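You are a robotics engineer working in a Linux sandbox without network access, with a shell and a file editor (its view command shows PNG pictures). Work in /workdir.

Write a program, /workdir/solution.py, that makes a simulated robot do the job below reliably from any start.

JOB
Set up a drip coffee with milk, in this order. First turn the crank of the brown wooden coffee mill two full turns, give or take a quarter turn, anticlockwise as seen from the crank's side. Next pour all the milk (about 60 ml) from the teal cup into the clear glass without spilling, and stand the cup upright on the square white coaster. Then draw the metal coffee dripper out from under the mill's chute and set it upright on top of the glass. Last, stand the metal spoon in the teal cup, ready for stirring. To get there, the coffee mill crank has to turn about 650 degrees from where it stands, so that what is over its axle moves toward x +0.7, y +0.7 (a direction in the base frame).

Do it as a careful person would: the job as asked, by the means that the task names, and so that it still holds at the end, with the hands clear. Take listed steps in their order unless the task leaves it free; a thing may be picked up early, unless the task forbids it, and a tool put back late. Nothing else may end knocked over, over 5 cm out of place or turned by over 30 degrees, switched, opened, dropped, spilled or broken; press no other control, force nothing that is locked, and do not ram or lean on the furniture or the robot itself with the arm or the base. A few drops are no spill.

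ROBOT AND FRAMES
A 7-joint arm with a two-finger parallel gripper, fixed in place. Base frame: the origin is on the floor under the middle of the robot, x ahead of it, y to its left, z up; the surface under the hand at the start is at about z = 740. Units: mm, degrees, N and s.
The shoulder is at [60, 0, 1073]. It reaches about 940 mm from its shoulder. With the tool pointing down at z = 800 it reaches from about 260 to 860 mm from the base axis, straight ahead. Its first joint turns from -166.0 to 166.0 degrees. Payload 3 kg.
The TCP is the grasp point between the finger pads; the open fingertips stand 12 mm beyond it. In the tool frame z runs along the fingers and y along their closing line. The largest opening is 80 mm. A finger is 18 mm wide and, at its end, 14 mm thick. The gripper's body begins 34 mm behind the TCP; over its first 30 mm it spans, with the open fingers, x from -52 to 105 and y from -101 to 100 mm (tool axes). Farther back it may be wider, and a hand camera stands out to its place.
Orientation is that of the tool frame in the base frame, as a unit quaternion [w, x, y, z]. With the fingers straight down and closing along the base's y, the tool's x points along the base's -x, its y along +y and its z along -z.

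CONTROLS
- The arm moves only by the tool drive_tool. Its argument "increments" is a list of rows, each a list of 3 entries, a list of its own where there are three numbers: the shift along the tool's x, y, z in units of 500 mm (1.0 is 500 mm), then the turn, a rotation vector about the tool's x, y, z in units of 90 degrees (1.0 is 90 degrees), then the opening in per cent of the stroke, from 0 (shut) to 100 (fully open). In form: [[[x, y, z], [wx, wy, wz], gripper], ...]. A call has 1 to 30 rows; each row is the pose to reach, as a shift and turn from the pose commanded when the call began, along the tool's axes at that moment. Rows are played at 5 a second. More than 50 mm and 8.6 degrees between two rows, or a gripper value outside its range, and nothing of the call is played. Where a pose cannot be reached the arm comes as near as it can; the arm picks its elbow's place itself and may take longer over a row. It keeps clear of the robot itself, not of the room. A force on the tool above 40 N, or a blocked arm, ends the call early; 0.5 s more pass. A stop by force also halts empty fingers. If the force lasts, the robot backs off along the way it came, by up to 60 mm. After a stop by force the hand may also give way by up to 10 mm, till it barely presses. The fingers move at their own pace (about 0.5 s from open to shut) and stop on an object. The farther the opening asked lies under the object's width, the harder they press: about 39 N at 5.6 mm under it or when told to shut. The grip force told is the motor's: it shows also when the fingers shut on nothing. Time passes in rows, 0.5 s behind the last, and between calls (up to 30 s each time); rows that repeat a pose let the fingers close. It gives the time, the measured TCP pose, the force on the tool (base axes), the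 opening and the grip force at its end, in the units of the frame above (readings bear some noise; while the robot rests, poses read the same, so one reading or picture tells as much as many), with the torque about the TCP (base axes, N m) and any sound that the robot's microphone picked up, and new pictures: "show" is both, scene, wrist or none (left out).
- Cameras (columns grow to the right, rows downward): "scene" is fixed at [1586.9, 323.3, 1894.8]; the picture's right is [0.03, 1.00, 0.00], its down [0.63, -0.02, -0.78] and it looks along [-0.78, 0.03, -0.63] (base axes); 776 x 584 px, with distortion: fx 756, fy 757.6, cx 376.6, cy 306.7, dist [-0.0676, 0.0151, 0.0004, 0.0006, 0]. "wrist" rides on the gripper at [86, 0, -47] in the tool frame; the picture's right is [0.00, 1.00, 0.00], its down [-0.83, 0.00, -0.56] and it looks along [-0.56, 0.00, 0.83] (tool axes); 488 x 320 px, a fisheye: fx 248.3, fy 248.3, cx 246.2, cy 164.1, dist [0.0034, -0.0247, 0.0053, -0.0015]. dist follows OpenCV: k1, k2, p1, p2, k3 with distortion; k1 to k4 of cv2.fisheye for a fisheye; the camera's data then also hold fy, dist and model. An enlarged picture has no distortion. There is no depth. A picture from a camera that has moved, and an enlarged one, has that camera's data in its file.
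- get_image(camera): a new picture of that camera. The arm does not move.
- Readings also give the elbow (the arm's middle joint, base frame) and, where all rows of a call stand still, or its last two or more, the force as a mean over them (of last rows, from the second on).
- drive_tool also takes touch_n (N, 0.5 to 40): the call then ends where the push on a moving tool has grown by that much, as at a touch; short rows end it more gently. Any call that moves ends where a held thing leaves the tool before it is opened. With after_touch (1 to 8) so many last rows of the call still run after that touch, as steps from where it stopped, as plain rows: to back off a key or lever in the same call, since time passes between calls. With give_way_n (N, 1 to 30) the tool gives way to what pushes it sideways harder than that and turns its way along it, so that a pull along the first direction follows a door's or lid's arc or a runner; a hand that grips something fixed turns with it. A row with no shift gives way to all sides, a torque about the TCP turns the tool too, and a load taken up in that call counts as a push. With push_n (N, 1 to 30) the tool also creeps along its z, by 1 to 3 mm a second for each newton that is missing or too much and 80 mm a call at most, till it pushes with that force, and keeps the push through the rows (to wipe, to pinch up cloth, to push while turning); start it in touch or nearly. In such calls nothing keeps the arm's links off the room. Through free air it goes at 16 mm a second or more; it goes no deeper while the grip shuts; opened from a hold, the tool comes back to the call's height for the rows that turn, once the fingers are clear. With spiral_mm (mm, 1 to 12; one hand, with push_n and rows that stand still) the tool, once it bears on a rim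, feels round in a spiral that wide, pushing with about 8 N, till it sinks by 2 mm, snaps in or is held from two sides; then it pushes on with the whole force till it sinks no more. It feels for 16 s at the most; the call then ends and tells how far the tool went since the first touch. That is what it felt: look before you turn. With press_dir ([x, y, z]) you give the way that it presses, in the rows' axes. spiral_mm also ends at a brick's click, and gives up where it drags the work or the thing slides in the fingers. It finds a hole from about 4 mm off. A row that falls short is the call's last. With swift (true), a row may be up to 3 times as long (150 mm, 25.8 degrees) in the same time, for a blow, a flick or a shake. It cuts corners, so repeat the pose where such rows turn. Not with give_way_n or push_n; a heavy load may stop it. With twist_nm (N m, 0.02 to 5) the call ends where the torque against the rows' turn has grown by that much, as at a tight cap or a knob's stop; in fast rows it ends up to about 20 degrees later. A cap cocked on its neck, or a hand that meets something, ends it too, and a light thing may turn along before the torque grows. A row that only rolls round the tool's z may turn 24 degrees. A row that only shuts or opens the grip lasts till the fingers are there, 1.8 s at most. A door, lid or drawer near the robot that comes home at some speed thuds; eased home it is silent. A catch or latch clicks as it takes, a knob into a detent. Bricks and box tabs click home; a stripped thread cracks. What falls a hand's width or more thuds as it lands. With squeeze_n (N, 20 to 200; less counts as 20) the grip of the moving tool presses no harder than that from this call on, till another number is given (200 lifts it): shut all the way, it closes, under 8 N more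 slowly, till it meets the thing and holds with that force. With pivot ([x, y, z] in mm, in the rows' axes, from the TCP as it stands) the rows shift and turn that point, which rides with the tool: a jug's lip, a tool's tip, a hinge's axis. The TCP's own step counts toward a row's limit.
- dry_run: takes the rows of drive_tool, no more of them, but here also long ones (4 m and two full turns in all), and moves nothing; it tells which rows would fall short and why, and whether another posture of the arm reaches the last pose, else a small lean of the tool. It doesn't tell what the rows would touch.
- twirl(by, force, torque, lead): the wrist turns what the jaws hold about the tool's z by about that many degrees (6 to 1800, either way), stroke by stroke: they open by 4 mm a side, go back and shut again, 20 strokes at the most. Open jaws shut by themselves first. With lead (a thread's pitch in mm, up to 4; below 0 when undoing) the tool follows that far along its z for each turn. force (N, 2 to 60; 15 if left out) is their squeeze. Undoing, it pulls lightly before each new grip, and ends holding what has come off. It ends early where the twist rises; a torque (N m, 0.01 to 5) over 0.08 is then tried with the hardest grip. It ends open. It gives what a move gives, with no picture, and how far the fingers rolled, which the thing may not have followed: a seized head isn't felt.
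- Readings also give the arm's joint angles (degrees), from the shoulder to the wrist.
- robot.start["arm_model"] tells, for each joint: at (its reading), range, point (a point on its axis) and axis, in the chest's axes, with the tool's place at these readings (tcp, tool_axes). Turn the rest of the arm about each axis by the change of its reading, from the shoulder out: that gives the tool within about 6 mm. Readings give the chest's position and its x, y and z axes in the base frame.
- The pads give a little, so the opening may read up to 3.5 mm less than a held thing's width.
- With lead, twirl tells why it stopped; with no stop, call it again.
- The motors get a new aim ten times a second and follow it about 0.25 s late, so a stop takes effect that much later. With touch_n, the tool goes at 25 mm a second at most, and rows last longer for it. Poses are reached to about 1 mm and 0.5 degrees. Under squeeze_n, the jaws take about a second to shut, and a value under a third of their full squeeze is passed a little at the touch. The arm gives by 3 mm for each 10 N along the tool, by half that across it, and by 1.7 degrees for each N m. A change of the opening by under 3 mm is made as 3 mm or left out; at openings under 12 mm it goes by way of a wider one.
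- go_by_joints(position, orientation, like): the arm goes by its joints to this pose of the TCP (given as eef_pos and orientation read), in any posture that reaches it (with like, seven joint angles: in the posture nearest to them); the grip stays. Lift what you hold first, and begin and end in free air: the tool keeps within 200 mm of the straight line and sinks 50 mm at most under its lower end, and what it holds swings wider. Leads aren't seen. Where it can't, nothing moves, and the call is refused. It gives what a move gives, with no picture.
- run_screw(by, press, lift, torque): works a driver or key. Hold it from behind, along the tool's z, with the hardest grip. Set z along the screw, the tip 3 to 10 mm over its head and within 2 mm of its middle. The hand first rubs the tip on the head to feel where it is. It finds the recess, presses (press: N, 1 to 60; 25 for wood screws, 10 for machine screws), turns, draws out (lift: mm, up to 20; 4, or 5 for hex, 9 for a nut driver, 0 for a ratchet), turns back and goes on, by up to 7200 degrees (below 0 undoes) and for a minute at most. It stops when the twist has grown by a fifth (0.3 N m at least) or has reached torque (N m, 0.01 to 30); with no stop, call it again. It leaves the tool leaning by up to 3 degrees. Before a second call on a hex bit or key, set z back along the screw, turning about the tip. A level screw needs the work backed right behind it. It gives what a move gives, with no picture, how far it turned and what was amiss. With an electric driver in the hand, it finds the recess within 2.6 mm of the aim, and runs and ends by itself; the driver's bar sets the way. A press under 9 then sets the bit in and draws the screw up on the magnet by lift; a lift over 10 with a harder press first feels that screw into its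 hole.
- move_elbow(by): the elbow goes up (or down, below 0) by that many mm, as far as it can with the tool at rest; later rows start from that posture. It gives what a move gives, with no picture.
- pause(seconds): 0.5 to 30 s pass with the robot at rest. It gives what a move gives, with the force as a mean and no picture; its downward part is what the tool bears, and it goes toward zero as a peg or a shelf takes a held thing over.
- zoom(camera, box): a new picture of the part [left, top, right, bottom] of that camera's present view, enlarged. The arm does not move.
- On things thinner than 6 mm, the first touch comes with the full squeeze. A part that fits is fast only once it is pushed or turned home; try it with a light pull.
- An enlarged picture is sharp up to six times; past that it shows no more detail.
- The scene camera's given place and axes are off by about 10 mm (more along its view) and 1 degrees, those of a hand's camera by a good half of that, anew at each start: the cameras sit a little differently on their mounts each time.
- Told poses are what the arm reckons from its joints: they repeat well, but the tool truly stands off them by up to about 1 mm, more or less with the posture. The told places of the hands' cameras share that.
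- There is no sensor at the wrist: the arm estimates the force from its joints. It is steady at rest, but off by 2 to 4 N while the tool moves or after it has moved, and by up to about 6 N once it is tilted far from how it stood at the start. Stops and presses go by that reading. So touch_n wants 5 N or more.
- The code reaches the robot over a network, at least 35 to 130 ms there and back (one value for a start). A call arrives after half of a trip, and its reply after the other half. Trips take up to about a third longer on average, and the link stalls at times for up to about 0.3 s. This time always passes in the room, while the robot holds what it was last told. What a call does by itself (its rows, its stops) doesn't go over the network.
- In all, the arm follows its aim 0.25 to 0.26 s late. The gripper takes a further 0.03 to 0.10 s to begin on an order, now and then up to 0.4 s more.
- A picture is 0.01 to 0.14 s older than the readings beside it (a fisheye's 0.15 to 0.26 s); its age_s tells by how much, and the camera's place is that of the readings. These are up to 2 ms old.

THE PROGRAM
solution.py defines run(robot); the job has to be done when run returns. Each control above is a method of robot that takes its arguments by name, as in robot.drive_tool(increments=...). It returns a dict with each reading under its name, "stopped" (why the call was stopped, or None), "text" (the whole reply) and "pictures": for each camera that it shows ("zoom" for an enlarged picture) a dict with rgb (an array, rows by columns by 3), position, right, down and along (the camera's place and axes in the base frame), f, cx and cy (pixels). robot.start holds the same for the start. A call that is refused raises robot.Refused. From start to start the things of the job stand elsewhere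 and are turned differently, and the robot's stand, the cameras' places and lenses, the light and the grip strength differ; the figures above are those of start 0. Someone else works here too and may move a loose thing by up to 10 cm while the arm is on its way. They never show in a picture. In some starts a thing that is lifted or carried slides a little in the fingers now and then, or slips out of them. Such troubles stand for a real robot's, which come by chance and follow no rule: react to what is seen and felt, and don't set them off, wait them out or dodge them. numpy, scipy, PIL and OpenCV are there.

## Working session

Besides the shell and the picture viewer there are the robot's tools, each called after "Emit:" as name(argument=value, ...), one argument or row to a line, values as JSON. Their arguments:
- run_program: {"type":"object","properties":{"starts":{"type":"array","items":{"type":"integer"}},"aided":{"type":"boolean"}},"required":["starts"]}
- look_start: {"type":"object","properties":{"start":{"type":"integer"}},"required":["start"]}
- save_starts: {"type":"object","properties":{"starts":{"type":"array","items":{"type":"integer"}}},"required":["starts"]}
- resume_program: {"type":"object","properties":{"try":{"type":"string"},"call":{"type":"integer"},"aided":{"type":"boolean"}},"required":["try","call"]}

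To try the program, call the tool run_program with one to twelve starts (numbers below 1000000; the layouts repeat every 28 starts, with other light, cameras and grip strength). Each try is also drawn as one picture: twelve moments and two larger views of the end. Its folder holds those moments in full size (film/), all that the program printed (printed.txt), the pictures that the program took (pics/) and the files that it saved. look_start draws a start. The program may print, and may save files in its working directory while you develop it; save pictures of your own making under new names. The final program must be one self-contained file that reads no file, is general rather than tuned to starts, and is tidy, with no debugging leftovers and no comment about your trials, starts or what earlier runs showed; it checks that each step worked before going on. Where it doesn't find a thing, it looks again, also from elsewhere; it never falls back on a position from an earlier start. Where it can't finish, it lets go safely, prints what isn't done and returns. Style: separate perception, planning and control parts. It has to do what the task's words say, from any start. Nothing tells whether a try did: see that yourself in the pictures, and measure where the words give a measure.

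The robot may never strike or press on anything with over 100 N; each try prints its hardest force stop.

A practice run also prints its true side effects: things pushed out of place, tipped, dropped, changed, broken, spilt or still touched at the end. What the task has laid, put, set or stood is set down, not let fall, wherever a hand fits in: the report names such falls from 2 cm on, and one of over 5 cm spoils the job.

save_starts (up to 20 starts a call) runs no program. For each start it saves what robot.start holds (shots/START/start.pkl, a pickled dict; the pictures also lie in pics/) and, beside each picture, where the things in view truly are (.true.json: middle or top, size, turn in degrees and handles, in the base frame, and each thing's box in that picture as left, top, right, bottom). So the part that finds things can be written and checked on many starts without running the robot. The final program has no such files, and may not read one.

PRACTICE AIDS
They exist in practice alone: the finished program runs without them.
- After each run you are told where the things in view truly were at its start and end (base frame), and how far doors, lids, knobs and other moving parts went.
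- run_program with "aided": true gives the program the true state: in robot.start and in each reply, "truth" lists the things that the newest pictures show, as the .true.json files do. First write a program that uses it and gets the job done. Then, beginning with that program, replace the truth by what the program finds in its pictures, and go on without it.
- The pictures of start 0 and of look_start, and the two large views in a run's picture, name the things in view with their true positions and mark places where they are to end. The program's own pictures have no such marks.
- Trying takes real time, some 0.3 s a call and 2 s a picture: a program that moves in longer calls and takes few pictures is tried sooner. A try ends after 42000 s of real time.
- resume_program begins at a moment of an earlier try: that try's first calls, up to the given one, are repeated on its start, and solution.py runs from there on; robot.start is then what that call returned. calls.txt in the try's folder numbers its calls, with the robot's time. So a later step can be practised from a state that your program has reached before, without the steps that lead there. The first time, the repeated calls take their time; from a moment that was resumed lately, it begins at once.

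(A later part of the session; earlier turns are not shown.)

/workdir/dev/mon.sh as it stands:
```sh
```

Emit:
run_program(
  starts=[0,1,4,5,7,10,20,22],
  aided=true,
)

```text
start 0: the program ran to its end; ended at 558 s after 316 calls; force stops 0; side effects: none; picture: runs/021_start0/film.png
truly, at the start (base frame, mm): coffee mill crank middle [240.0, 595.0, 897.0], turned to 70.0 degrees (shut 0.0, open 360.0); tooth mug middle [303.0, 311.0, 790.0], turned 88.0 degrees; glass middle [453.0, 301.0, 788.0], turned 113.0 degrees; blank coaster middle [546.0, 465.0, 742.0], turned -22.0 degrees; coffee dripper middle [269.0, 495.0, 782.0], turned -45.0 degrees; spoon middle [410.0, 212.0, 745.0], turned -45.0 degrees; coffee mill hopper middle [279.0, 506.0, 930.0], turned to 0.0 degrees (shut 0.0, open 5.0); knitting machine crank middle [-13.0, 652.0, 918.0], turned to 0.0 degrees (shut 0.0, open 360.0); knitting machine needle four middle [96.0, 695.0, 915.0], slid to -0.0 (shut 0.0, open 24.0); knitting machine needle five middle [113.0, 699.0, 915.0], slid to -0.0 (shut 0.0, open 24.0); knitting machine needle three middle [78.0, 696.0, 915.0], slid to -0.0 (shut 0.0, open 24.0); knitting machine needle six middle [129.0, 707.0, 915.0], slid to -0.0 (shut 0.0, open 24.0); knitting machine needle two middle [62.0, 702.0, 915.0], slid to -0.0 (shut 0.0, open 24.0); knitting machine needle seven middle [141.0, 720.0, 915.0], slid to -0.0 (shut 0.0, open 24.0); knitting machine needle one middle [48.0, 713.0, 915.0], slid to -0.0 (shut 0.0, open 24.0); coffee mill middle [281.0, 507.0, 822.0], turned -45.0 degrees
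truly, at the end (base frame, mm): coffee mill crank middle [227.0, 586.0, 919.0], turned to 750.8 degrees (shut 0.0, open 360.0); tooth mug middle [550.0, 469.0, 794.0], turned 97.0 degrees; glass middle [453.0, 301.0, 788.0], turned 113.0 degrees; blank coaster middle [546.0, 465.0, 742.0], turned -22.0 degrees; coffee dripper middle [456.0, 299.0, 865.0], turned -63.0 degrees; spoon middle [548.0, 486.0, 816.0], turned -86.0 degrees; coffee mill hopper middle [278.0, 508.0, 930.0], turned to 0.0 degrees (shut 0.0, open 5.0); lime press lever middle [726.0, 628.0, 1127.0], turned to -0.0 degrees (shut 0.0, open 63.0)
truly, parts that move: coffee mill crank turns from 0 (shut) to 360 (open) degrees: 70 at the start, 70 to 750.8 on the way, 750.8 at the end; coffee mill hopper turns from 0 (shut) to 5 (open) degrees: 0 at the start, 0 to 0 on the way, 0 at the end; knitting machine crank turns from 0 (shut) to 360 (open) degrees: 0 at the start, 0 to 0 on the way, 0 at the end; knitting machine needle four slides from 0 (shut) to 24 (open) mm: -0 at the start, -0 to -0 on the way, -0 at the end; knitting machine needle five slides from 0 (shut) to 24 (open) mm: -0 at the start, -0 to -0 on the way, -0 at the end; knitting machine needle three slides from 0 (shut) to 24 (open) mm: -0 at the start, -0 to -0 on the way, -0 at the end; knitting machine needle six slides from 0 (shut) to 24 (open) mm: -0 at the start, -0 to -0 on the way, -0 at the end; knitting machine needle two slides from 0 (shut) to 24 (open) mm: -0 at the start, -0 to -0 on the way, -0 at the end
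The drip coffee is set up

start 1: the program ran to its end; ended at 407 s after 221 calls; force stops 2, the hardest at 40 N; side effects: tooth mug is still touched; picture: runs/021_start1/film.png
truly, at the start (base frame, mm): coffee mill crank middle [489.0, -205.0, 897.0], turned to 70.0 degrees (shut 0.0, open 360.0); tooth mug middle [235.0, -513.0, 790.0], turned -168.0 degrees; glass middle [280.0, -315.0, 788.0], turned 145.0 degrees; blank coaster middle [379.0, -530.0, 742.0], turned -80.0 degrees; coffee dripper middle [389.0, -233.0, 782.0], turned -135.0 degrees; spoon middle [106.0, -375.0, 745.0], turned -135.0 degrees; coffee mill hopper middle [400.0, -244.0, 930.0], turned to 0.0 degrees (shut 0.0, open 5.0); knitting machine needle ten middle [664.0, -117.0, 915.0], slid to -0.0 (shut 0.0, open 24.0); knitting machine crank middle [546.0, 48.0, 918.0], turned to 0.0 degrees (shut 0.0, open 360.0); knitting machine needle ring middle [651.0, -57.0, 897.0], turned to 0.0 degrees (shut 0.0, open 360.0); coffee mill middle [401.0, -246.0, 822.0], turned -135.0 degrees; knitting machine needle fourteen middle [711.0, -70.0, 915.0], slid to -0.0 (shut 0.0, open 24.0); knitting machine middle [683.0, -77.0, 852.0], turned 135.0 degrees; sugar pot lid middle [532.0, -274.0, 807.0], turned to -0.0 degrees (shut 0.0, open 100.0); sugar pot middle [530.0, -276.0, 771.0], turned 135.0 degrees; salt pot lid middle [603.0, -345.0, 807.0], turned to -0.0 degrees (shut 0.0, open 100.0)
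truly, at the end (base frame, mm): tooth mug middle [386.0, -533.0, 795.0], turned -153.0 degrees; glass middle [280.0, -315.0, 788.0], turned 145.0 degrees; blank coaster middle [379.0, -530.0, 742.0], turned -80.0 degrees; coffee dripper middle [392.0, -232.0, 782.0], turned -136.0 degrees; spoon middle [106.0, -375.0, 745.0], turned -135.0 degrees; lime press middle [502.0, -672.0, 883.0], turned 45.0 degrees; friday lid middle [466.0, -419.0, 764.0], turned to -0.0 degrees (shut 0.0, open 95.0); thursday lid middle [490.0, -443.0, 764.0], turned to -0.0 degrees (shut 0.0, open 95.0); saturday lid middle [442.0, -395.0, 764.0], turned to -0.0 degrees (shut 0.0, open 95.0); wednesday lid middle [514.0, -467.0, 764.0], turned to -0.0 degrees (shut 0.0, open 95.0); vitamin tablet middle [464.0, -421.0, 746.0], turned 135.0 degrees; pill box middle [488.0, -445.0, 750.0], turned 135.0 degrees; vitamin tablet middle [488.0, -445.0, 746.0], turned 135.0 degrees; vitamin tablet middle [512.0, -470.0, 746.0], turned 135.0 degrees; sunday lid middle [418.0, -371.0, 764.0], turned to -0.0 degrees (shut 0.0, open 95.0); tuesday lid middle [538.0, -491.0, 764.0], turned to -0.0 degrees (shut 0.0, open 95.0)
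truly, parts that move: coffee mill crank turns from 0 (shut) to 360 (open) degrees: 70 at the start, 70 to 752.8 on the way, 752.8 at the end; coffee mill hopper turns from 0 (shut) to 5 (open) degrees: 0 at the start, 0 to 0 on the way, 0 at the end; knitting machine needle ten slides from 0 (shut) to 24 (open) mm: -0 at the start, -0 to -0 on the way, -0 at the end; knitting machine crank turns from 0 (shut) to 360 (open) degrees: 0 at the start, 0 to 0 on the way, 0 at the end; knitting machine needle ring turns from 0 (shut) to 360 (open) degrees: 0 at the start, 0 to 0 on the way, 0 at the end; knitting machine needle fourteen slides from 0 (shut) to 24 (open) mm: -0 at the start, -0 to -0 on the way, -0 at the end; sugar pot lid turns from 0 (shut) to 100 (open) degrees: -0 at the start, -0 to -0 on the way, -0 at the end; salt pot lid turns from 0 (shut) to 100 (open) degrees: -0 at the start, -0 to -0 on the way, -0 at the end
NOTE in hand cup [  1.4   6.3 -22.9] tilt 3 w 66.0 pic 26
NOTE in hand cup [ 12.   -5.4 -20.1] tilt 42 w 66.0 pic 27
NOTE in hand cup [  5.6  -3.2 -23.1] tilt 3 w 65.5 pic 28
NOTE in hand cup [  6.1  -2.7 -22.6] tilt 3 w 65.5 pic 29
While trying to pour the milk: the cup did not come down where it should
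NOTE in hand cup [  6.8  -3.  -22.4] tilt 3 w 65.5 pic 30
NOTE in hand cup [  6.8  -2.2 -22.8] tilt 3 w 65.5 pic 31
While trying to stand the cup on the coaster: the cup did not come down where it should
NOTE in hand cup [  6.3  -3.  -22.8] tilt 2 w 65.5 pic 32
NOTE in hand cup [  6.7  -2.8 -23.1] tilt 2 w 65.5 pic 33
While trying to stand the cup on the coaster: the cup did not come down where it should
While trying to stand the cup on the coaster: stopped in row 13: the force on the tool passed its limit at 40 N (the readings are from after the stop); the commanded pose is now the measured one
NOTE in hand cup [  6.5  -2.4 -22.7] tilt 2 w 65.5 pic 34
NOTE in hand cup [  7.   -2.7 -22.2] tilt 2 w 65.5 pic 35
While trying to stand the cup on the coaster: the cup did not come down where it should
NOTE in hand cup [  7.3  -3.1 -22.5] tilt 2 w 65.5 pic 36
NOTE in hand cup [  7.   -2.5 -22.7] tilt 2 w 65.5 pic 37
While trying to stand the cup on the coaster: the cup did not come down where it should
While standing clear: stopped in row 13: the force on the tool passed its limit at 40 N (the readings are from after the stop); the commanded pose is now the measured one
Not done: stand the cup on the coaster
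Not done: set the dripper on the glass
Not done: stand the spoon in the cup

start 4: the program ran to its end; ended at 533 s after 315 calls; force stops 0; side effects: tooth mug tipped; spilled 65 ml or g; tooth mug was dropped, not set down; something was spilt; picture: runs/021_start4/film.png
truly, at the start (base frame, mm): coffee mill crank middle [418.0, -205.0, 897.0], turned to 70.0 degrees (shut 0.0, open 360.0); tooth mug middle [94.0, -542.0, 790.0], turned 143.0 degrees; glass middle [323.0, -535.0, 788.0], turned -138.0 degrees; blank coaster middle [209.0, -383.0, 742.0], turned -11.0 degrees; coffee dripper middle [318.0, -233.0, 782.0], turned -135.0 degrees; spoon middle [35.0, -375.0, 745.0], turned -135.0 degrees; coffee mill hopper middle [329.0, -244.0, 930.0], turned to 0.0 degrees (shut 0.0, open 5.0); knitting machine needle five middle [522.0, -78.0, 915.0], slid to -0.0 (shut 0.0, open 24.0); knitting machine needle eleven middle [610.0, -111.0, 915.0], slid to -0.0 (shut 0.0, open 24.0); knitting machine needle ring middle [580.0, -56.0, 897.0], turned to 0.0 degrees (shut 0.0, open 360.0); knitting machine crank middle [476.0, 48.0, 918.0], turned to 0.0 degrees (shut 0.0, open 360.0); coffee mill middle [331.0, -246.0, 822.0], turned -135.0 degrees; sugar pot lid middle [461.0, -274.0, 807.0], turned to -0.0 degrees (shut 0.0, open 100.0); knitting machine middle [613.0, -77.0, 852.0], turned 135.0 degrees; salt pot lid middle [532.0, -345.0, 807.0], turned to -0.0 degrees (shut 0.0, open 100.0); sugar pot middle [460.0, -276.0, 771.0], turned 135.0 degrees
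truly, at the end (base frame, mm): coffee mill crank middle [411.0, -195.0, 916.0], turned to 756.8 degrees (shut 0.0, open 360.0); tooth mug middle [-63.0, -482.0, 771.0], turned -116.0 degrees; glass middle [323.0, -535.0, 788.0], turned -138.0 degrees; blank coaster middle [209.0, -383.0, 742.0], turned -11.0 degrees; coffee dripper middle [321.0, -232.0, 782.0], turned -136.0 degrees; spoon middle [31.0, -361.0, 745.0], turned -136.0 degrees
truly, parts that move: coffee mill crank turns from 0 (shut) to 360 (open) degrees: 70 at the start, 70 to 756.8 on the way, 756.8 at the end; coffee mill hopper turns from 0 (shut) to 5 (open) degrees: 0 at the start, 0 to 0 on the way, 0 at the end; knitting machine needle five slides from 0 (shut) to 24 (open) mm: -0 at the start, -0 to -0 on the way, -0 at the end; knitting machine needle eleven slides from 0 (shut) to 24 (open) mm: -0 at the start, -0 to -0 on the way, -0 at the end; knitting machine needle ring turns from 0 (shut) to 360 (open) degrees: 0 at the start, 0 to 0 on the way, 0 at the end; knitting machine crank turns from 0 (shut) to 360 (open) degrees: 0 at the start, 0 to 0 on the way, 0 at the end; sugar pot lid turns from 0 (shut) to 100 (open) degrees: -0 at the start, -0 to -0 on the way, -0 at the end; salt pot lid turns from 0 (shut) to 100 (open) degrees: -0 at the start, -0 to -0 on the way, -0 at the end
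NOTE posture 69 [-11. -18.   4. 172. -95.  45.  42.]
NOTE posture 70 [-11. -18.   4. 172. -95.  45.  41.]
NOTE posture 101 [-13. -18.   6. 172. -95.  44.  42.]
NOTE posture 102 [-13. -18.   6. 172. -94.  44.  41.]
While trying to pour the milk: stopped in row 6: the held thing left the tool; the commanded pose is now the measured one
NOTE truly moved spoon [  35. -375.  745.] [  31. -361.  745.] call 158 tcp [ 179. -279. 1070.]
NOTE find cup 2 False score 0.19 shift 0.0 err [157.9 -59.6  15. ] 0 pic 29 call 167
NOTE find cup 3 False score 0.23 shift 0.0 err [157.9 -59.6  15. ] 0 pic 32 call 176
NOTE find cup 3 False score 0.23 shift 0.0 err [157.9 -59.6  15. ] 0 pic 35 call 185
While trying to pour the milk: the cup is not to be seen
NOTE find cup 2 False score 0.16 shift 0.0 err [157.9 -59.6  15. ] 0 pic 39 call 199
NOTE find cup 3 False score 0.26 shift 0.0 err [157.9 -59.6  15. ] 0 pic 42 call 208
NOTE find cup 3 False score 0.19 shift 0.0 err [157.9 -59.6  15. ] 0 pic 45 call 217
While trying to pour the milk: the cup is not to be seen
NOTE find cup 2 False score 0.14 shift 0.0 err [157.9 -59.6  15. ] 0 pic 49 call 231
NOTE find cup 3 False score 0.23 shift 0.0 err [157.9 -59.6  15. ] 0 pic 52 call 240
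NOTE find cup 3 False score 0.18 shift 0.0 err [157.9 -59.6  15. ] 0 pic 55 call 249
While trying to pour the milk: the cup is not to be seen
NOTE find cup 2 False score 0.18 shift 0.0 err [157.9 -59.6  15. ] 0 pic 59 call 263
NOTE find cup 3 False score 0.23 shift 0.0 err [157.9 -59.6  15. ] 0 pic 62 call 272
NOTE find cup 3 False score 0.22 shift 0.0 err [157.9 -59.6  15. ] 0 pic 65 call 281
While trying to pour the milk: the cup is not to be seen
NOTE find cup 2 False score 0.16 shift 0.0 err [157.9 -59.6  15. ] 0 pic 69 call 295
NOTE find cup 3 False score 0.26 shift 0.0 err [157.9 -59.6  15. ] 0 pic 72 call 304
NOTE find cup 3 False score 0.19 shift 0.0 err [157.9 -59.6  15. ] 0 pic 75 call 313
While trying to pour the milk: the cup is not to be seen
Not done: pour the milk
Not done: stand the cup on the coaster
Not done: set the dripper on the glass
Not done: stand the spoon in the cup

start 5: the program ran to its end; ended at 621 s after 357 calls; force stops 0; side effects: none; picture: runs/021_start5/film.png
truly, at the start (base frame, mm): coffee mill crank middle [311.0, 524.0, 897.0], turned to 70.0 degrees (shut 0.0, open 360.0); tooth mug middle [727.0, 239.0, 790.0], turned -88.0 degrees; glass middle [463.0, 272.0, 788.0], turned -16.0 degrees; blank coaster middle [639.0, 388.0, 742.0], turned -113.0 degrees; coffee dripper middle [339.0, 424.0, 782.0], turned -45.0 degrees; spoon middle [481.0, 141.0, 745.0], turned -45.0 degrees; noodle pot middle [792.0, 28.0, 880.0], turned 45.0 degrees; camping stove knob middle [736.0, -113.0, 776.0], turned to 0.0 degrees (shut 0.0, open 160.0)
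truly, at the end (base frame, mm): coffee mill crank middle [300.0, 516.0, 919.0], turned to 751.7 degrees (shut 0.0, open 360.0); tooth mug middle [642.0, 389.0, 794.0], turned -59.0 degrees; glass middle [463.0, 272.0, 788.0], turned -16.0 degrees; blank coaster middle [639.0, 388.0, 742.0], turned -113.0 degrees; coffee dripper middle [464.0, 273.0, 865.0], turned -71.0 degrees; spoon middle [658.0, 384.0, 816.0], turned 163.0 degrees; coffee mill hopper middle [350.0, 438.0, 930.0], turned to 0.2 degrees (shut 0.0, open 5.0); lime press lever middle [797.0, 557.0, 1127.0], turned to -0.0 degrees (shut 0.0, open 63.0); coffee mill middle [351.0, 440.0, 822.0], turned -46.0 degrees
truly, parts that move: coffee mill crank turns from 0 (shut) to 360 (open) degrees: 70 at the start, 69.7 to 751.7 on the way, 751.7 at the end; camping stove knob turns from 0 (shut) to 160 (open) degrees: 0 at the start, 0 to 0 on the way, 0 at the end; coffee mill hopper turns from 0 (shut) to 5 (open) degrees: 0 at the start, 0 to 0.2 on the way, 0.2 at the end; sugar pot lid turns from 0 (shut) to 100 (open) degrees: -0 at the start, -0 to -0 on the way, -0 at the end; knitting machine crank turns from 0 (shut) to 360 (open) degrees: 0 at the start, 0 to 0 on the way, 0 at the end; sunday lid turns from 0 (shut) to 95 (open) degrees: -0 at the start, -0 to -0 on the way, -0 at the end; saturday lid turns from 0 (shut) to 95 (open) degrees: -0 at the start, -0 to -0 on the way, -0 at the end; knitting machine needle five slides from 0 (shut) to 24 (open) mm: -0 at the start, -0 to -0 on the way, -0 at the end
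While trying to pour the milk: stopped in row 11: the arm was blocked (forearm on something outside); the commanded pose is now the measured one
The drip coffee is set up

start 7: the program ran to its end; ended at 618 s after 343 calls; force stops 0; side effects: none; picture: runs/021_start7/film.png
truly, at the start (base frame, mm): coffee mill crank middle [169.0, 595.0, 897.0], turned to 70.0 degrees (shut 0.0, open 360.0); tooth mug middle [466.0, 303.0, 790.0], turned 133.0 degrees; glass middle [283.0, 378.0, 788.0], turned -72.0 degrees; blank coaster middle [566.0, 421.0, 742.0], turned -30.0 degrees; coffee dripper middle [198.0, 495.0, 782.0], turned -45.0 degrees; spoon middle [339.0, 212.0, 745.0], turned -45.0 degrees; coffee mill hopper middle [209.0, 506.0, 930.0], turned to 0.0 degrees (shut 0.0, open 5.0); coffee mill middle [210.0, 507.0, 822.0], turned -45.0 degrees; noodle pot middle [651.0, 99.0, 880.0], turned 45.0 degrees; sunday lid middle [336.0, 524.0, 764.0], turned to -0.0 degrees (shut 0.0, open 95.0); saturday lid middle [360.0, 548.0, 764.0], turned to -0.0 degrees (shut 0.0, open 95.0); lime press lever middle [656.0, 628.0, 1127.0], turned to -0.0 degrees (shut 0.0, open 63.0); lime press ram middle [643.0, 615.0, 974.0], slid to -0.0 (shut 0.0, open 49.0)
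truly, at the end (base frame, mm): coffee mill crank middle [145.0, 574.0, 925.0], turned to 725.7 degrees (shut 0.0, open 360.0); tooth mug middle [567.0, 426.0, 794.0], turned -141.0 degrees; glass middle [283.0, 378.0, 788.0], turned -72.0 degrees; blank coaster middle [566.0, 421.0, 742.0], turned -30.0 degrees; coffee dripper middle [282.0, 378.0, 865.0], turned 162.0 degrees; spoon middle [569.0, 443.0, 816.0], turned -94.0 degrees; coffee mill hopper middle [208.0, 509.0, 930.0], turned to 0.0 degrees (shut 0.0, open 5.0); coffee mill middle [210.0, 511.0, 822.0], turned -47.0 degrees; lime press lever middle [656.0, 628.0, 1127.0], turned to -0.0 degrees (shut 0.0, open 63.0)
truly, parts that move: coffee mill crank turns from 0 (shut) to 360 (open) degrees: 70 at the start, 70 to 725.7 on the way, 725.7 at the end; coffee mill hopper turns from 0 (shut) to 5 (open) degrees: 0 at the start, 0 to 0 on the way, 0 at the end; sunday lid turns from 0 (shut) to 95 (open) degrees: -0 at the start, -0 to -0 on the way, -0 at the end; saturday lid turns from 0 (shut) to 95 (open) degrees: -0 at the start, -0 to -0 on the way, -0 at the end; lime press lever turns from 0 (shut) to 63 (open) degrees: -0 at the start, -0 to -0 on the way, -0 at the end; lime press ram slides from 0 (shut) to 49 (open) mm: -0 at the start, -0 to -0 on the way, -0 at the end; sugar pot lid turns from 0 (shut) to 100 (open) degrees: -0 at the start, -0 to -0 on the way, -0 at the end; knitting machine crank turns from 0 (shut) to 360 (open) degrees: 0 at the start, 0 to 0 on the way, 0 at the end
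NOTE crank 3 41 true 70.0 score 0.42 mill 0.40 [-2.   0.3  0. ] -1.2 pic 13
NOTE crank 1 49 true 70.0 score 0.41 mill 0.33 [-2.   0.3  0. ] -1.2 pic 14
NOTE crank 6 51 true 70.0 score 0.42 mill 0.37 [-2.   0.3  0. ] -1.2 pic 14
While trying to turn the crank: the fingers missed the knob
The drip coffee is set up

start 10: the program ran to its end; ended at 643 s after 350 calls; force stops 0; side effects: none; picture: runs/021_start10/film.png
truly, at the start (base frame, mm): coffee mill crank middle [205.0, 489.0, 897.0], turned to 70.0 degrees (shut 0.0, open 360.0); tooth mug middle [498.0, 310.0, 790.0], turned -69.0 degrees; glass middle [346.0, 301.0, 788.0], turned 145.0 degrees; blank coaster middle [561.0, 178.0, 742.0], turned -145.0 degrees; coffee dripper middle [233.0, 389.0, 782.0], turned -45.0 degrees; spoon middle [375.0, 106.0, 745.0], turned -45.0 degrees; knitting machine needle six middle [94.0, 601.0, 915.0], slid to -0.0 (shut 0.0, open 24.0); knitting machine needle seven middle [106.0, 613.0, 915.0], slid to -0.0 (shut 0.0, open 24.0); knitting machine needle five middle [78.0, 592.0, 915.0], slid to -0.0 (shut 0.0, open 24.0); knitting machine needle eight middle [115.0, 629.0, 915.0], slid to -0.0 (shut 0.0, open 24.0); knitting machine needle four middle [61.0, 589.0, 915.0], slid to -0.0 (shut 0.0, open 24.0); knitting machine needle nine middle [118.0, 646.0, 915.0], slid to -0.0 (shut 0.0, open 24.0); coffee mill hopper middle [244.0, 400.0, 930.0], turned to 0.0 degrees (shut 0.0, open 5.0); knitting machine needle three middle [43.0, 590.0, 915.0], slid to -0.0 (shut 0.0, open 24.0); knitting machine needle ten middle [117.0, 664.0, 915.0], slid to -0.0 (shut 0.0, open 24.0); knitting machine needle two middle [27.0, 596.0, 915.0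], slid to -0.0 (shut 0.0, open 24.0)
truly, at the end (base frame, mm): coffee mill crank middle [189.0, 476.0, 921.0], turned to 744.6 degrees (shut 0.0, open 360.0); tooth mug middle [561.0, 180.0, 794.0], turned 160.0 degrees; glass middle [346.0, 301.0, 788.0], turned 145.0 degrees; blank coaster middle [561.0, 178.0, 742.0], turned -145.0 degrees; coffee dripper middle [346.0, 302.0, 865.0], turned -91.0 degrees; spoon middle [561.0, 197.0, 816.0], turned -91.0 degrees; coffee mill hopper middle [243.0, 402.0, 930.0], turned to 0.0 degrees (shut 0.0, open 5.0); lime press lever middle [691.0, 522.0, 1127.0], turned to -0.0 degrees (shut 0.0, open 63.0); coffee mill middle [245.0, 404.0, 822.0], turned -46.0 degrees; lime press ram middle [679.0, 509.0, 974.0], slid to -0.0 (shut 0.0, open 49.0)
truly, parts that move: coffee mill crank turns from 0 (shut) to 360 (open) degrees: 70 at the start, 70 to 744.6 on the way, 744.6 at the end; knitting machine needle six slides from 0 (shut) to 24 (open) mm: -0 at the start, -0 to -0 on the way, -0 at the end; knitting machine needle seven slides from 0 (shut) to 24 (open) mm: -0 at the start, -0 to -0 on the way, -0 at the end; knitting machine needle five slides from 0 (shut) to 24 (open) mm: -0 at the start, -0 to -0 on the way, -0 at the end; knitting machine needle eight slides from 0 (shut) to 24 (open) mm: -0 at the start, -0 to -0 on the way, -0 at the end; knitting machine needle four slides from 0 (shut) to 24 (open) mm: -0 at the start, -0 to -0 on the way, -0 at the end; knitting machine needle nine slides from 0 (shut) to 24 (open) mm: -0 at the start, -0 to -0 on the way, -0 at the end; coffee mill hopper turns from 0 (shut) to 5 (open) degrees: 0 at the start, 0 to 0 on the way, 0 at the end
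NOTE crank 3 59 true 70.0 score 0.49 mill 0.31 [-0.2  1.8  0. ] 0.3 pic 13
The drip coffee is set up

start 20: the program ran to its end; ended at 677 s after 391 calls; force stops 0; side effects: none; picture: runs/021_start20/film.png
truly, at the start (base frame, mm): coffee mill crank middle [311.0, 524.0, 897.0], turned to 70.0 degrees (shut 0.0, open 360.0); tooth mug middle [556.0, 386.0, 790.0], turned -88.0 degrees; glass middle [684.0, 329.0, 788.0], turned -26.0 degrees; blank coaster middle [723.0, 222.0, 742.0], turned 57.0 degrees; coffee dripper middle [339.0, 424.0, 782.0], turned -45.0 degrees; spoon middle [481.0, 142.0, 745.0], turned -45.0 degrees; noodle pot middle [792.0, 29.0, 880.0], turned 45.0 degrees; camping stove knob middle [736.0, -113.0, 776.0], turned to 0.0 degrees (shut 0.0, open 160.0); camping stove middle [824.0, -3.0, 790.0], turned -45.0 degrees
truly, at the end (base frame, mm): coffee mill crank middle [298.0, 514.0, 919.0], turned to 750.6 degrees (shut 0.0, open 360.0); tooth mug middle [727.0, 218.0, 794.0], turned -140.0 degrees; glass middle [684.0, 329.0, 788.0], turned -26.0 degrees; blank coaster middle [723.0, 222.0, 742.0], turned 58.0 degrees; coffee dripper middle [684.0, 329.0, 865.0], turned -79.0 degrees; spoon middle [733.0, 234.0, 816.0], turned -111.0 degrees; lime press lever middle [797.0, 557.0, 1127.0], turned to -0.0 degrees (shut 0.0, open 63.0); lime press ram middle [785.0, 545.0, 974.0], slid to -0.0 (shut 0.0, open 49.0); coffee mill hopper middle [349.0, 437.0, 930.0], turned to 0.0 degrees (shut 0.0, open 5.0); noodle pot middle [792.0, 29.0, 880.0], turned 45.0 degrees; lime press middle [778.0, 538.0, 883.0], turned 135.0 degrees
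truly, parts that move: coffee mill crank turns from 0 (shut) to 360 (open) degrees: 70 at the start, 69.7 to 750.6 on the way, 750.6 at the end; camping stove knob turns from 0 (shut) to 160 (open) degrees: 0 at the start, 0 to 0 on the way, 0 at the end; coffee mill hopper turns from 0 (shut) to 5 (open) degrees: 0 at the start, 0 to 0 on the way, 0 at the end; sunday lid turns from 0 (shut) to 95 (open) degrees: -0 at the start, -0 to -0 on the way, -0 at the end; sugar pot lid turns from 0 (shut) to 100 (open) degrees: -0 at the start, -0 to -0 on the way, -0 at the end; saturday lid turns from 0 (shut) to 95 (open) degrees: -0 at the start, -0 to -0 on the way, -0 at the end; knitting machine needle six slides from 0 (shut) to 24 (open) mm: -0 at the start, -0 to -0 on the way, -0 at the end; knitting machine needle five slides from 0 (shut) to 24 (open) mm: -0 at the start, -0 to -0 on the way, -0 at the end
While trying to pour the milk: stopped in row 8: the arm was blocked; the commanded pose is now the measured one
NOTE plan bring the cup to the glass cost 46.8 aim [105. 158.] call 165
NOTE find glass 1 False score 0.23 shift 0.0 err [-1.5  0.9  0. ] 0 pic 29 call 171
While trying to pour the milk: the glass is not where it was
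NOTE plan bring the cup to the glass cost 47.2 aim [105. 158.] call 176
NOTE find glass 1 False score 0.18 shift 0.0 err [-1.3  0.9  0. ] 0 pic 32 call 182
While trying to pour the milk: the glass is not where it was
The drip coffee is set up

start 22: the program ran to its end; ended at 687 s after 388 calls; force stops 0; side effects: none; picture: runs/021_start22/film.png
truly, at the start (base frame, mm): coffee mill crank middle [311.0, 524.0, 897.0], turned to 70.0 degrees (shut 0.0, open 360.0); tooth mug middle [617.0, 210.0, 790.0], turned -109.0 degrees; glass middle [507.0, 255.0, 788.0], turned -158.0 degrees; blank coaster middle [678.0, 363.0, 742.0], turned 25.0 degrees; coffee dripper middle [339.0, 424.0, 782.0], turned -45.0 degrees; spoon middle [481.0, 141.0, 745.0], turned -45.0 degrees; coffee mill hopper middle [350.0, 435.0, 930.0], turned to 0.0 degrees (shut 0.0, open 5.0)
truly, at the end (base frame, mm): coffee mill crank middle [301.0, 517.0, 918.0], turned to 752.7 degrees (shut 0.0, open 360.0); tooth mug middle [677.0, 366.0, 794.0], turned -44.0 degrees; glass middle [507.0, 255.0, 788.0], turned -158.0 degrees; blank coaster middle [678.0, 363.0, 742.0], turned 25.0 degrees; coffee dripper middle [514.0, 252.0, 865.0], turned -83.0 degrees; spoon middle [665.0, 377.0, 816.0], turned -44.0 degrees; coffee mill hopper middle [350.0, 438.0, 930.0], turned to 0.0 degrees (shut 0.0, open 5.0); lime press lever middle [797.0, 557.0, 1127.0], turned to -0.0 degrees (shut 0.0, open 63.0); lime press ram middle [785.0, 544.0, 974.0], slid to -0.0 (shut 0.0, open 49.0)
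truly, parts that move: coffee mill crank turns from 0 (shut) to 360 (open) degrees: 70 at the start, 70 to 752.7 on the way, 752.7 at the end; coffee mill hopper turns from 0 (shut) to 5 (open) degrees: 0 at the start, 0 to 0 on the way, 0 at the end; knitting machine crank turns from 0 (shut) to 360 (open) degrees: 0 at the start, 0 to 0 on the way, 0 at the end; sugar pot lid turns from 0 (shut) to 100 (open) degrees: -0 at the start, -0 to -0 on the way, -0 at the end; sunday lid turns from 0 (shut) to 95 (open) degrees: -0 at the start, -0 to -0 on the way, -0 at the end; knitting machine needle ring turns from 0 (shut) to 360 (open) degrees: 0 at the start, 0 to 0 on the way, 0 at the end; saturday lid turns from 0 (shut) to 95 (open) degrees: -0 at the start, -0 to -0 on the way, -0 at the end; knitting machine needle five slides from 0 (shut) to 24 (open) mm: -0 at the start, -0 to -0 on the way, -0 at the end
NOTE find dripper 1 True score 0.47 shift 1.7 err [-4.   2.3  2. ] 0 pic 47 call 242
NOTE in hand dripper [ 6.  -3.2  5.4] tilt 5 w 63.0 pic 48
NOTE in hand dripper [ 6.3 -2.5  6. ] tilt 5 w 63.0 pic 49
NOTE plan put the spoon aside cost 52.1 aim [-160.   70.] call 289
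While trying to stand the spoon in the cup: the spoon did not come down where it should
While trying to stand the spoon in the cup: no clear way to bring the spoon to the cup
While trying to stand the spoon in the cup: no clear way to bring the spoon to the cup
The drip coffee is set up
```

```bash
cd /workdir; tail -2 /tmp/mon.txt; sort -k2 -n /tmp/mon.txt | tail -1; echo; grep -n -A22 '== empty_cup' runs/021_start4/dev.txt | head -16 | cut -c1-200; echo; awk '$1>=138 && $1<=162' runs/021_start4/moves.txt | cut -c1-170
```

```text
17:== empty_cup call 119 pic 18 1032s
18-   find coaster 2 True score 0.92 shift 1.8 err [ 0.6 -0.4  0. ] 0 pic 19 call 125
19-   find cup 2 True score 0.65 shift 1.1 err [ 1.  -0.6  0. ] 0 pic 21 call 131
20-   find glass 2 True score 0.91 shift 1.2 err [0.2 0.4 0. ] 0 pic 23 call 137
21-   plan take the cup cost 5.8 aim [-137.  158.] call 137
22-   find cup 1 True score 0.65 shift 1.2 err [0.  0.2 0. ] 0 pic 24 call 142
23-   find cup 1 True score 0.63 shift 0.7 err [ 0.5 -0.3  0. ] 0 pic 25 call 146
24-   plan bring the cup to the glass cost 4.9 aim [-137.  158.] call 150
25-  STOP 151 stopped in row 6: the held thing left the tool; the commanded pose is  [  98. -540.  949.] [ 2.  1. -0.]
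26-PRINT While trying to pour the milk: stopped in row 6: the held thing left the tool; the commanded pose is now the measured one
27-== recover call 151 pic 26 1167s
28:== empty_cup call 154 pic 26 1233s
29-NOTE truly moved spoon [  35. -375.  745.] [  31. -361.  745.] call 158 tcp [ 179. -279. 1070.]
30-   find coaster 2 True score 0.93 shift 0.8 err [0.7 0.3 0. ] 0 pic 27 call 161
31-NOTE find cup 2 False score 0.19 shift 0.0 err [157.9 -59.6  15. ] 0 pic 29 call 167
32-NOTE find cup 3 False score 0.23 shift 0.0 err [157.9 -59.6  15. ] 0 pic 32 call 176

138 go_by_joints 1092 259.5 [ 136. -515. 1130.] [-75. -12.   3. 129. -43.  60. -84.] [ 2.  0. -0.] 36.4 
139 drive_tool 1094 260.8 [ 136. -515. 1130.] [-75. -12.   3. 129. -43.  60. -84.] [ 2.  0. -0.] 79.7 
140 drive_tool 1103 264.2 [ 136. -515.  884.] [-77.  13.   2. 135. -68.  40. -52.] [2. 1. 1.] 79.7 
141 pause 1105 265.2 [ 136. -515.  884.] [-77.  13.   2. 135. -68.  40. -52.] [2. 1. 1.] 79.7 
143 drive_tool 1108 266.3 [ 135. -515.  884.] [-77.  13.   2. 135. -68.  40. -52.] [2. 0. 2.] 79.7 
144 drive_tool 1114 268.5 [ 116. -527.  854.] [-78.  18.  -0. 133. -72.  37. -49.] [ 3.  2. -0.] 79.7 
145 pause 1115 269.5 [ 116. -528.  854.] [-78.  18.  -0. 133. -72.  37. -49.] [ 2.  2. -0.] 79.7 
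147 drive_tool 1118 270.6 [ 116. -528.  854.] [-78.  18.  -0. 133. -72.  37. -49.] [ 2.  2. -0.] 79.7 
148 drive_tool 1123 272.8 [  97. -541.  825.] [-79.  23.  -2. 130. -77.  34. -46.] [3. 2. 0.] 79.7 
149 drive_tool 1126 274.4 [  97. -540.  825.] [-79.  23.  -2. 130. -77.  34. -46.] [3. 2. 0.] 65.7 
150 drive_tool 1135 276.1 [  97. -540.  851.] [-79.  20.  -2. 131. -74.  35. -50.] [2. 2. 3.] 65.5 
151 drive_tool 1167 277.9 [  98. -540.  949.] [-79.   6.  -1. 134. -60.  40. -65.] [ 2.  1. -0.] 0.0 stopped in row 6: the held thing left the tool; the commanded pose is
152 move_elbow 1193 278.8 [  97. -540.  949.] [-79.   6.  -1. 134. -60.  40. -65.] [ 2.  1. -0.] 0.0 
153 pause 1214 279.8 [  97. -540.  949.] [-79.   6.  -1. 134. -60.  40. -65.] [ 2.  1. -0.] 0.0 
154 drive_tool 1233 281.6 [ 129. -520. 1009.] [-75.  -2.   1. 135. -52.  48. -71.] [ 2.  1. -1.] 0.0 
155 drive_tool 1242 283.9 [ 128. -520. 1130.] [-73. -11.   0. 128. -43.  60. -84.] [2. 1. 1.] 0.0 
156 go_by_joints 1250 286.8 [ 179. -278. 1070.] [-67. -40.  -0. 154.   1.  74.   6.] [ 0. -1.  0.] 0.0 
157 pause 1253 287.8 [ 179. -279. 1070.] [-67. -40.  -0. 154.   1.  74.   6.] [ 0. -1.  0.] 0.0 
159 go_by_joints 1266 289.6 [ 230. -392. 1070.] [-61.  -5.   3. 124. -17.  88. -31.] [-0.  0.  1.] 0.0 
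160 pause 1269 290.7 [ 230. -392. 1070.] [-61.  -5.   3. 124. -17.  87. -31.] [-0.  0.  1.] 0.0 
162 go_by_joints 1279 292.7 [  97. -445. 1141.] [-83. -15.  -2. 123.   0.  80.   6.] [-1. -0.  0.] 0.0 tail: cannot open '/tmp/mon.txt' for reading: No such file or directory
sort: cannot read: /tmp/mon.txt: No such file or directory
```

```bash
cd /workdir && grep -A16 '== empty_cup' runs/021_start1/dev.txt | head -18 | cut -c1-200; echo; awk '$1>=138 && $1<=172' runs/021_start1/moves.txt | cut -c1-150; ls runs/021_start4 runs/021_start4/film
```

```text
== empty_cup call 119 pic 18 1066s
   find coaster 2 True score 0.92 shift 0.9 err [ 0.9 -0.4  0. ] 0 pic 19 call 125
   find cup 2 True score 0.67 shift 1.8 err [ 0.6 -0.5  0. ] 0 pic 21 call 131
   find glass 2 True score 0.86 shift 1.1 err [ 1.1 -0.5  0. ] 0 pic 23 call 137
   plan take the cup cost 9.3 aim [142. 160.] call 137
   find cup 1 True score 0.70 shift 1.3 err [-0.6 -0.7  0. ] 0 pic 24 call 142
   find cup 1 True score 0.72 shift 0.9 err [-1.4 -0.2  0. ] 0 pic 25 call 146
   plan bring the cup to the glass cost 8.4 aim [142. 160.] call 150
NOTE in hand cup [  1.4   6.3 -22.9] tilt 3 w 66.0 pic 26
   find glass 1 True score 0.88 shift 0.0 err [ 1.1 -0.5  0. ] 0 pic 26 call 154
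NOTE in hand cup [ 12.   -5.4 -20.1] tilt 42 w 66.0 pic 27
   find glass 1 True score 0.83 shift 1.3 err [-0.1 -0.2  0. ] 0 pic 27 call 157
   plan bring the cup to the coaster cost 2.6 aim [-9. 52.] call 161
NOTE in hand cup [  5.6  -3.2 -23.1] tilt 3 w 65.5 pic 28
   find coaster 1 True score 0.89 shift 1.8 err [-0.8 -0.7  0. ] 0 pic 28 call 165
NOTE in hand cup [  6.1  -2.7 -22.6] tilt 3 w 65.5 pic 29
   find coaster 1 True score 0.83 shift 0.6 err [-0.3 -0.9  0. ] 0 pic 29 call 168
--

138 go_by_joints 1132 271.1 [ 187. -504. 1130.] [-77. -12.  -9. 129.  42.  59.  85.] [ 2. -1.  0.] 36.4 
139 drive_tool 1135 272.5 [ 187. -504. 1130.] [-77. -12.  -9. 129.  42.  59.  85.] [ 2. -0.  1.] 80.0 
140 drive_tool 1142 275.9 [ 187. -504.  883.] [-73.  13. -10. 135.  69.  41.  51.] [ 0. -2.  1.] 80.0 
141 pause 1145 277.0 [ 187. -504.  884.] [-73.  13. -10. 135.  69.  41.  51.] [ 0. -1.  1.] 80.0 
143 drive_tool 1148 278.2 [ 186. -504.  884.] [-73.  13. -10. 135.  69.  41.  51.] [ 0. -1.  0.] 80.0 
144 drive_tool 1153 280.4 [ 209. -509.  855.] [-75.  18.  -5. 133.  73.  38.  49.] [ 1. -1.  1.] 80.0 
145 pause 1156 281.5 [ 209. -509.  855.] [-75.  18.  -5. 133.  73.  38.  49.] [ 1. -1.  1.] 80.0 
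147 drive_tool 1159 282.8 [ 208. -509.  855.] [-75.  18.  -5. 133.  73.  38.  48.] [ 1. -1.  1.] 80.0 
148 drive_tool 1164 284.9 [ 230. -513.  825.] [-74.  23.  -3. 130.  78.  36.  46.] [-0. -2.  1.] 80.0 
149 drive_tool 1168 286.2 [ 230. -513.  825.] [-74.  23.  -3. 130.  78.  36.  46.] [-0. -1.  1.] 68.2 
150 drive_tool 1188 287.9 [ 231. -512.  850.] [-73.  20.  -4. 131.  75.  37.  49.] [ 2. -1.  1.] 66.0 
151 drive_tool 1226 291.6 [ 252. -482.  950.] [-71.  11.  -8. 124.  43.  64.  47.] [ 0. -2. -0.] 66.0 
152 drive_tool 1239 295.2 [ 291. -428.  950.] [-67.  20.   1. 109.  11.  88.  14.] [ 0. -1. -2.] 66.0 
153 pause 1241 296.3 [ 291. -428.  950.] [-67.  20.   1. 109.  11.  88.  14.] [ 0. -1. -2.] 66.0 
155 drive_tool 1256 299.0 [ 310. -351.  884.] [-64.   1.   6. 150.  44.  33. -19.] [ 0. -2. -1.] 66.0 
156 pause 1259 300.2 [ 310. -351.  884.] [-64.   1.   6. 150.  44.  33. -19.] [ 0. -2. -0.] 66.0 
158 drive_tool 1388 304.9 [ 300. -342.  881.] [-64.  -2.   5. 156. 113.  30. -94.] [ 1. -2.  1.] 66.0 
159 drive_tool 1591 309.1 [ 287. -326.  887.] [ -70.    1.   -2.  167.  132.   66. -134.] [ 1. -2.  2.] 65.5 
160 pause 1694 312.6 [ 287. -326.  887.] [ -70.    1.   -2.  167.  132.   66. -134.] [ 1. -2.  2.] 65.5 
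161 drive_tool 1816 316.8 [ 310. -352.  884.] [-61.   1.   3. 150.  44.  33. -19.] [ 0. -2.  0.] 65.5 
162 drive_tool 1923 320.3 [ 291. -425.  940.] [-66.   1.  -3. 140.  49.  44.  20.] [ 1. -0. -0.] 65.5 
163 drive_tool 2022 323.5 [ 269. -514.  950.] [-72.   8.  -2. 132.  61.  40.  66.] [ 0. -2.  0.] 65.5 
164 pause 2057 324.6 [ 268. -513.  950.] [-72.   8.  -2. 132.  61.  40.  66.] [ 1. -2.  0.] 65.5 
166 drive_tool 2144 327.8 [ 316. -521.  858.] [-71.  22.   4. 126.  73.  32.  57.] [ 1. -1. -0.] 65.5 
167 pause 2180 328.9 [ 316. -521.  859.] [-71.  22.   4. 126.  73.  32.  57.] [ 0. -1. -0.] 65.5 
169 drive_tool 2264 331.6 [ 376. -531.  853.] [-67.  27.   5. 119.  73.  29.  62.] [-0. -0.  6.] 65.5 
170 drive_tool 2297 332.6 [ 376. -531.  853.] [-67.  27.   6. 119.  73.  29.  61.] [ 1. -2.  2.] 65.5 stopped in row 2: the force on the tool changed 
171 drive_tool 2325 333.6 [ 376. -530.  853.] [-67.  27.   5. 120.  73.  28.  61.] [ 1. -3.  6.] 65.5 
172 move_elbow 2352 334.5 [ 376. -530.  853.] [-67.  27.   5. 120.  73.  28.  61.] [ 1. -3.  7.] 65.5 
runs/021_start4:
calls.txt
dev.txt
film
film.png
log2.pkl
moves.txt
pics
points.pkl
printed.txt
room.npz
solution.py

runs/021_start4/film:
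00_0s.png
01_40s.png
02_92s.png
03_112s.png
04_141s.png
05_169s.png
06_212s.png
07_250s.png
08_311s.png
09_369s.png
10_461s.png
11_533s.png
```

```bash
cd /workdir && pgrep -f mon.sh; for r in runs/021_*; do echo $r; awk '{w=$0; sub(/.*\] /,"",w); split(w,a," "); if (prev>75 && a[1]<72 && a[1]>55) {n=4; printf "  call %s t %s->%s:", $1, pt, $4}; if (n>0){printf " %s", a[1]; n--; if(n==0) print ""}; prev=a[1]; pt=$4}' $r/moves.txt; done; grep -l "left the tool" runs/*/printed.txt runs/*/dev.txt 2>/dev/null; sed -n 148,152p runs/021_start4/calls.txt | cut -c1-300
```

```text
runs/021_start0
  call 149 t 280.1->281.3: 68.0 68.0 68.0 68.0
  call 214 t 390.9->392.6: 61.8 61.8 61.8 61.8
  call 244 t 447.4->449.0: 63.0 63.0 62.8 62.8
runs/021_start1
  call 149 t 284.9->286.2: 68.2 66.0 66.0 66.0
runs/021_start10
  call 149 t 273.5->275.2: 65.8 65.8 65.8 65.8
  call 216 t 399.6->401.3: 62.2 62.2 62.2 62.2
  call 247 t 461.1->462.7: 62.8 62.8 62.8 62.8
runs/021_start20
  call 153 t 286.8->288.0: 66.7 66.7 66.7 66.7
  call 224 t 396.6->397.8: 65.4 65.4 65.4 65.4
  call 289 t 508.4->510.1: 62.0 62.0 62.0 62.0
  call 319 t 561.1->562.8: 64.5 64.5 64.5 64.5
runs/021_start22
  call 149 t 271.0->272.1: 68.2 68.2 68.2 68.2
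  call 214 t 386.6->387.8: 62.3 62.3 62.3 62.3
  call 245 t 445.5->447.1: 63.0 63.0 63.0 63.0
runs/021_start4
  call 149 t 272.8->274.4: 65.7 65.5 0.0 0.0
runs/021_start5
  call 149 t 276.0->277.1: 67.9 67.9 67.9 67.9
  call 222 t 395.2->397.0: 62.3 62.3 61.9 61.9
  call 254 t 446.8->448.5: 64.0 64.0 63.3 63.3
runs/021_start7
  call 171 t 304.2->305.4: 67.7 67.7 67.7 67.7
  call 238 t 429.7->431.4: 61.5 61.5 61.5 61.5
  call 269 t 497.4->499.1: 63.9 63.9 63.9 63.9
runs/008_start8/printed.txt
runs/013_start5/printed.txt
runs/021_start4/printed.txt
runs/013_start5/dev.txt
runs/021_start4/dev.txt
148 272.8 s drive_tool
149 274.4 s drive_tool
150 276.1 s drive_tool
151 277.9 s drive_tool
152 278.8 s move_elbow
```

```bash
cd /workdir && python dev/p2.py 021_start1 3 24 25 26 27 28 29 >/dev/null; grep -h "in hand" runs/01[0-6]*/dev.txt runs/021_start{0,5,7,10,20,22}/dev.txt 2>/dev/null | grep -v spoon | awk '{$1=$1};1' | cut -c1-70 | column -c 220 | head -40
```

```text
bash: column: command not found
```

View /workdir/pics/a.png

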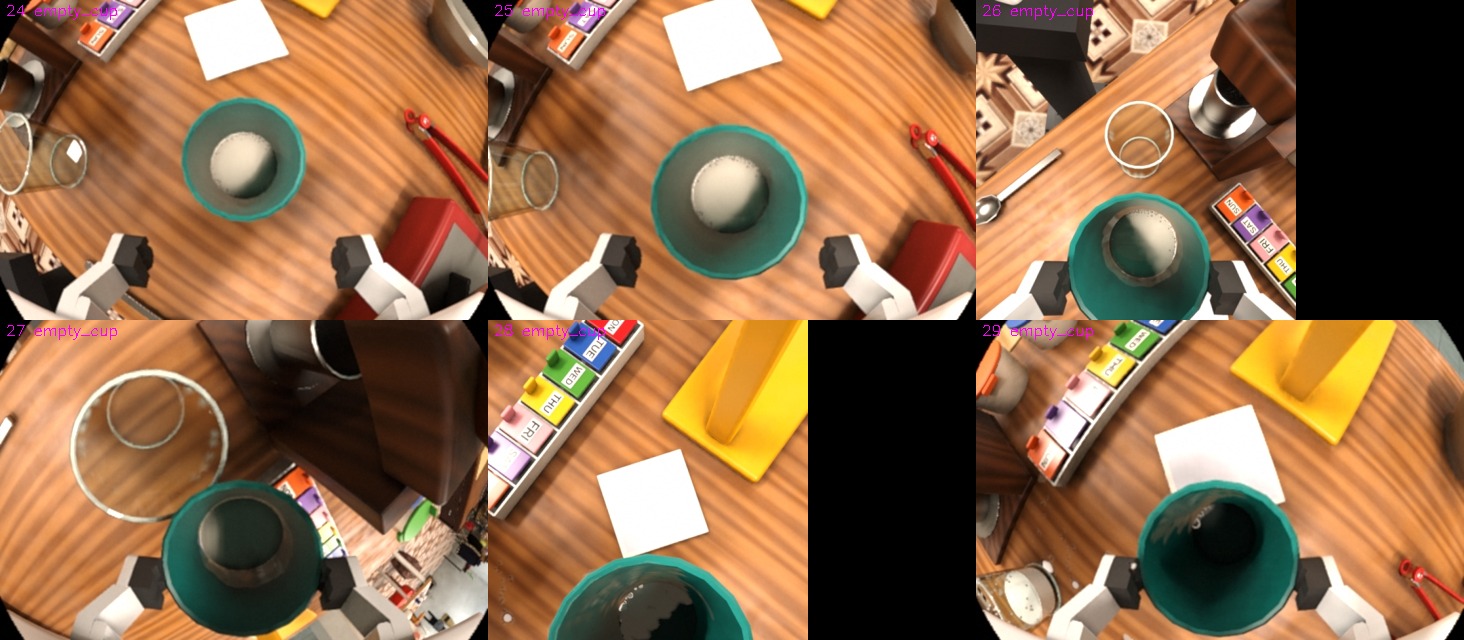

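```bash
cd /workdir && grep -B4 -A6 "left the tool" runs/008_start8/printed.txt | cut -c1-220 | head -24; echo ----; grep -B5 -A5 "left the tool" runs/013_start5/dev.txt | cut -c1-200 | head -24; for r in runs/01[0-6]* runs/021_*; do [ -f $r/dev.txt ] && echo $r $(grep -h "in hand" $r/dev.txt | sed 's/.*in hand //; s/ tilt.*//' | awk '{k=$1; $1=""; a[k]=$0} END{for(k in a) printf "%s%s; ", k, a[k]}'); done
```

```text
   true 241.0 F mill [-4.9  0.4  0.1]
   TEXT ["joints allow a turn about the tool's z of: [80.0, -240.0]"]
a=280 t 26.7 at [223.  471.6 892.4] err [-4.6  0.5 -0.2] 0.5 q [ 81  14   6 137 -82  60  33] F [-6.3, 3.4, -1.1] T [-0.16, 0.16, -0.37] w 18.7 15.5
   true 270.4 F mill [-6.9 -2.1 -1.1]
   TEXT ["joints allow a turn about the tool's z of: [90.0, -230.0]", 'stopped in row 6: the held thing left the tool; the commanded pose is now the measured one']
STOP a=310 t 28.8 at [234.5 479.9 919.9] err [-1.6  0.3  1.5] 0.4 q [ 80  11   5 137 -81  60  29] F [1.1, 2.4, 1.7] T [-0.12, 0.26, -0.27] w 0.0 5.5
   true 292.4 F mill [-0.9  2.5  1.7]
   TEXT ['mean force: [2.32, 2.47, 1.39]', "joints allow a turn about the tool's z of: [90.0, -230.0]"]
jaw t 30.3 at [234.2 480.1 919.9] err [-0.3  0.2  0. ] 0.2 q [ 80  11   6 137 -81  60  29] F [2.3, 2.5, 1.5] T [-0.15, 0.33, -0.35] w 45.4 0.1
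   TEXT ["joints allow a turn about the tool's z of: [90.0, -230.0]"]
 t 31.3 at [195.6 441.2 962.9] err [ 0.1  0.3 -0.1] 0.1 q [ 82   0   9 144 -74  63  26] F [1.3, 2.1, -0.5] T [-0.13, -0.03, -0.28] w 45.4 0.0
----
   STOP stopped in row 11: the force on the tool changed by as much as was asked; the commanded pose now lies on the row's line, as far along as the tool got [352.3 279.1 794.9] wanted [351.9 279.2 78
 plan take the dripper cost 4.0 aim [59. 52.] [ 53.  -5. -16. 151.  98.  12.  63.]
 plan rise cost 1.6 aim [14.  5.] [  68.   29.    8.  162. -118.   94.    8.]
   refind dripper [365. 282. 740.] moved [4.3 0. ] tilt 0
 plan bring the dripper to the glass cost 1.3 aim [59. 52.] [ 57.  -5. -20. 151.  98.  12.  63.]
   STOP stopped in row 4: the held thing left the tool; the commanded pose is now the measured one [363.6 278.9 893.3] wanted [404.8 175.1 910. ] [ 59.  -3. -12. 154. 128.  12.  38.]
TROUBLE cap_glass stopped in row 4: the held thing left the tool; the commanded pose is now the measured one dripper [363.6 278.9 893.3] 0.0
runs/013_start10 cup off [ 1.7 -1.9 0.1]; dripper off [-0.3 1.3 0.5];
runs/013_start2 spoon off [-0. -0.4 0.2]; cup off [ 0.6 0.1 -0. ]; dripper off [-0.1 -0. -0.1];
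runs/013_start3 spoon off [-0.5 0.6 -5.1]; cup off [ 1.7 -0.9 0.6]; dripper off [-0.1 0. 0.6];
runs/013_start32 cup off [ 1.2 1.6 -0.1]; dripper off [ 0.7 0.4 -0.1];
runs/013_start5 cup off [-0.6 3.9 0.2];
runs/013_start7 spoon off [ 0.1 -0.3 -0.1]; cup off [-0.1 -0.4 0.4]; dripper off [-0.2 0. 0. ];
runs/014_start9
runs/015_start9 cup [1.5 1.1 1.4]; dripper [-0.1 -0.5 -0.2];
runs/016_start1 cup [5.6 1.5 0.4];
runs/016_start22 spoon [-3.8 4.5 -1.8]; cup [-0.8 0.3 0.1]; dripper [-0.3 0.6 -0.2];
runs/016_start4 cup [ 0.8 -0.6 0.4];
runs/016_start7 spoon [ 5.6 -2.8 -2.1]; cup [0.5 0. 0.2]; dripper [-0.4 0.9 0.2];
runs/021_start0 spoon [ 1.1 0.8 -2.2]; cup [ 4.3 -0.5 0.2]; dripper [1.5 0.1 0.4];
runs/021_start1 cup [ 7. -2.5 -22.7];
runs/021_start10 spoon [-0.3 3.1 -0.2]; cup [-0.2 0.1 -0. ]; dripper [-1.1 0.9 0.9];
runs/021_start20 spoon [ 0.8 0.5 -1.7]; cup [ 1.5 -2.6 2.7]; dripper [ 0.1 -1.1 -0.5];
runs/021_start22 spoon [-1.8 1.7 -1.6]; cup [1.7 0.7 0. ]; dripper [ 6.3 -2.5 6. ];
runs/021_start4
runs/021_start5 spoon [ 4.2 -2.3 -1.5]; cup [ 4. -0.4 -0.2]; dripper [ 2.4 0.4 -0.1];
runs/021_start7 spoon [ 1.4 -1.7 -3.6]; cup [0.5 0.4 0.4]; dripper [-1.5 -0.6 0.5];
```

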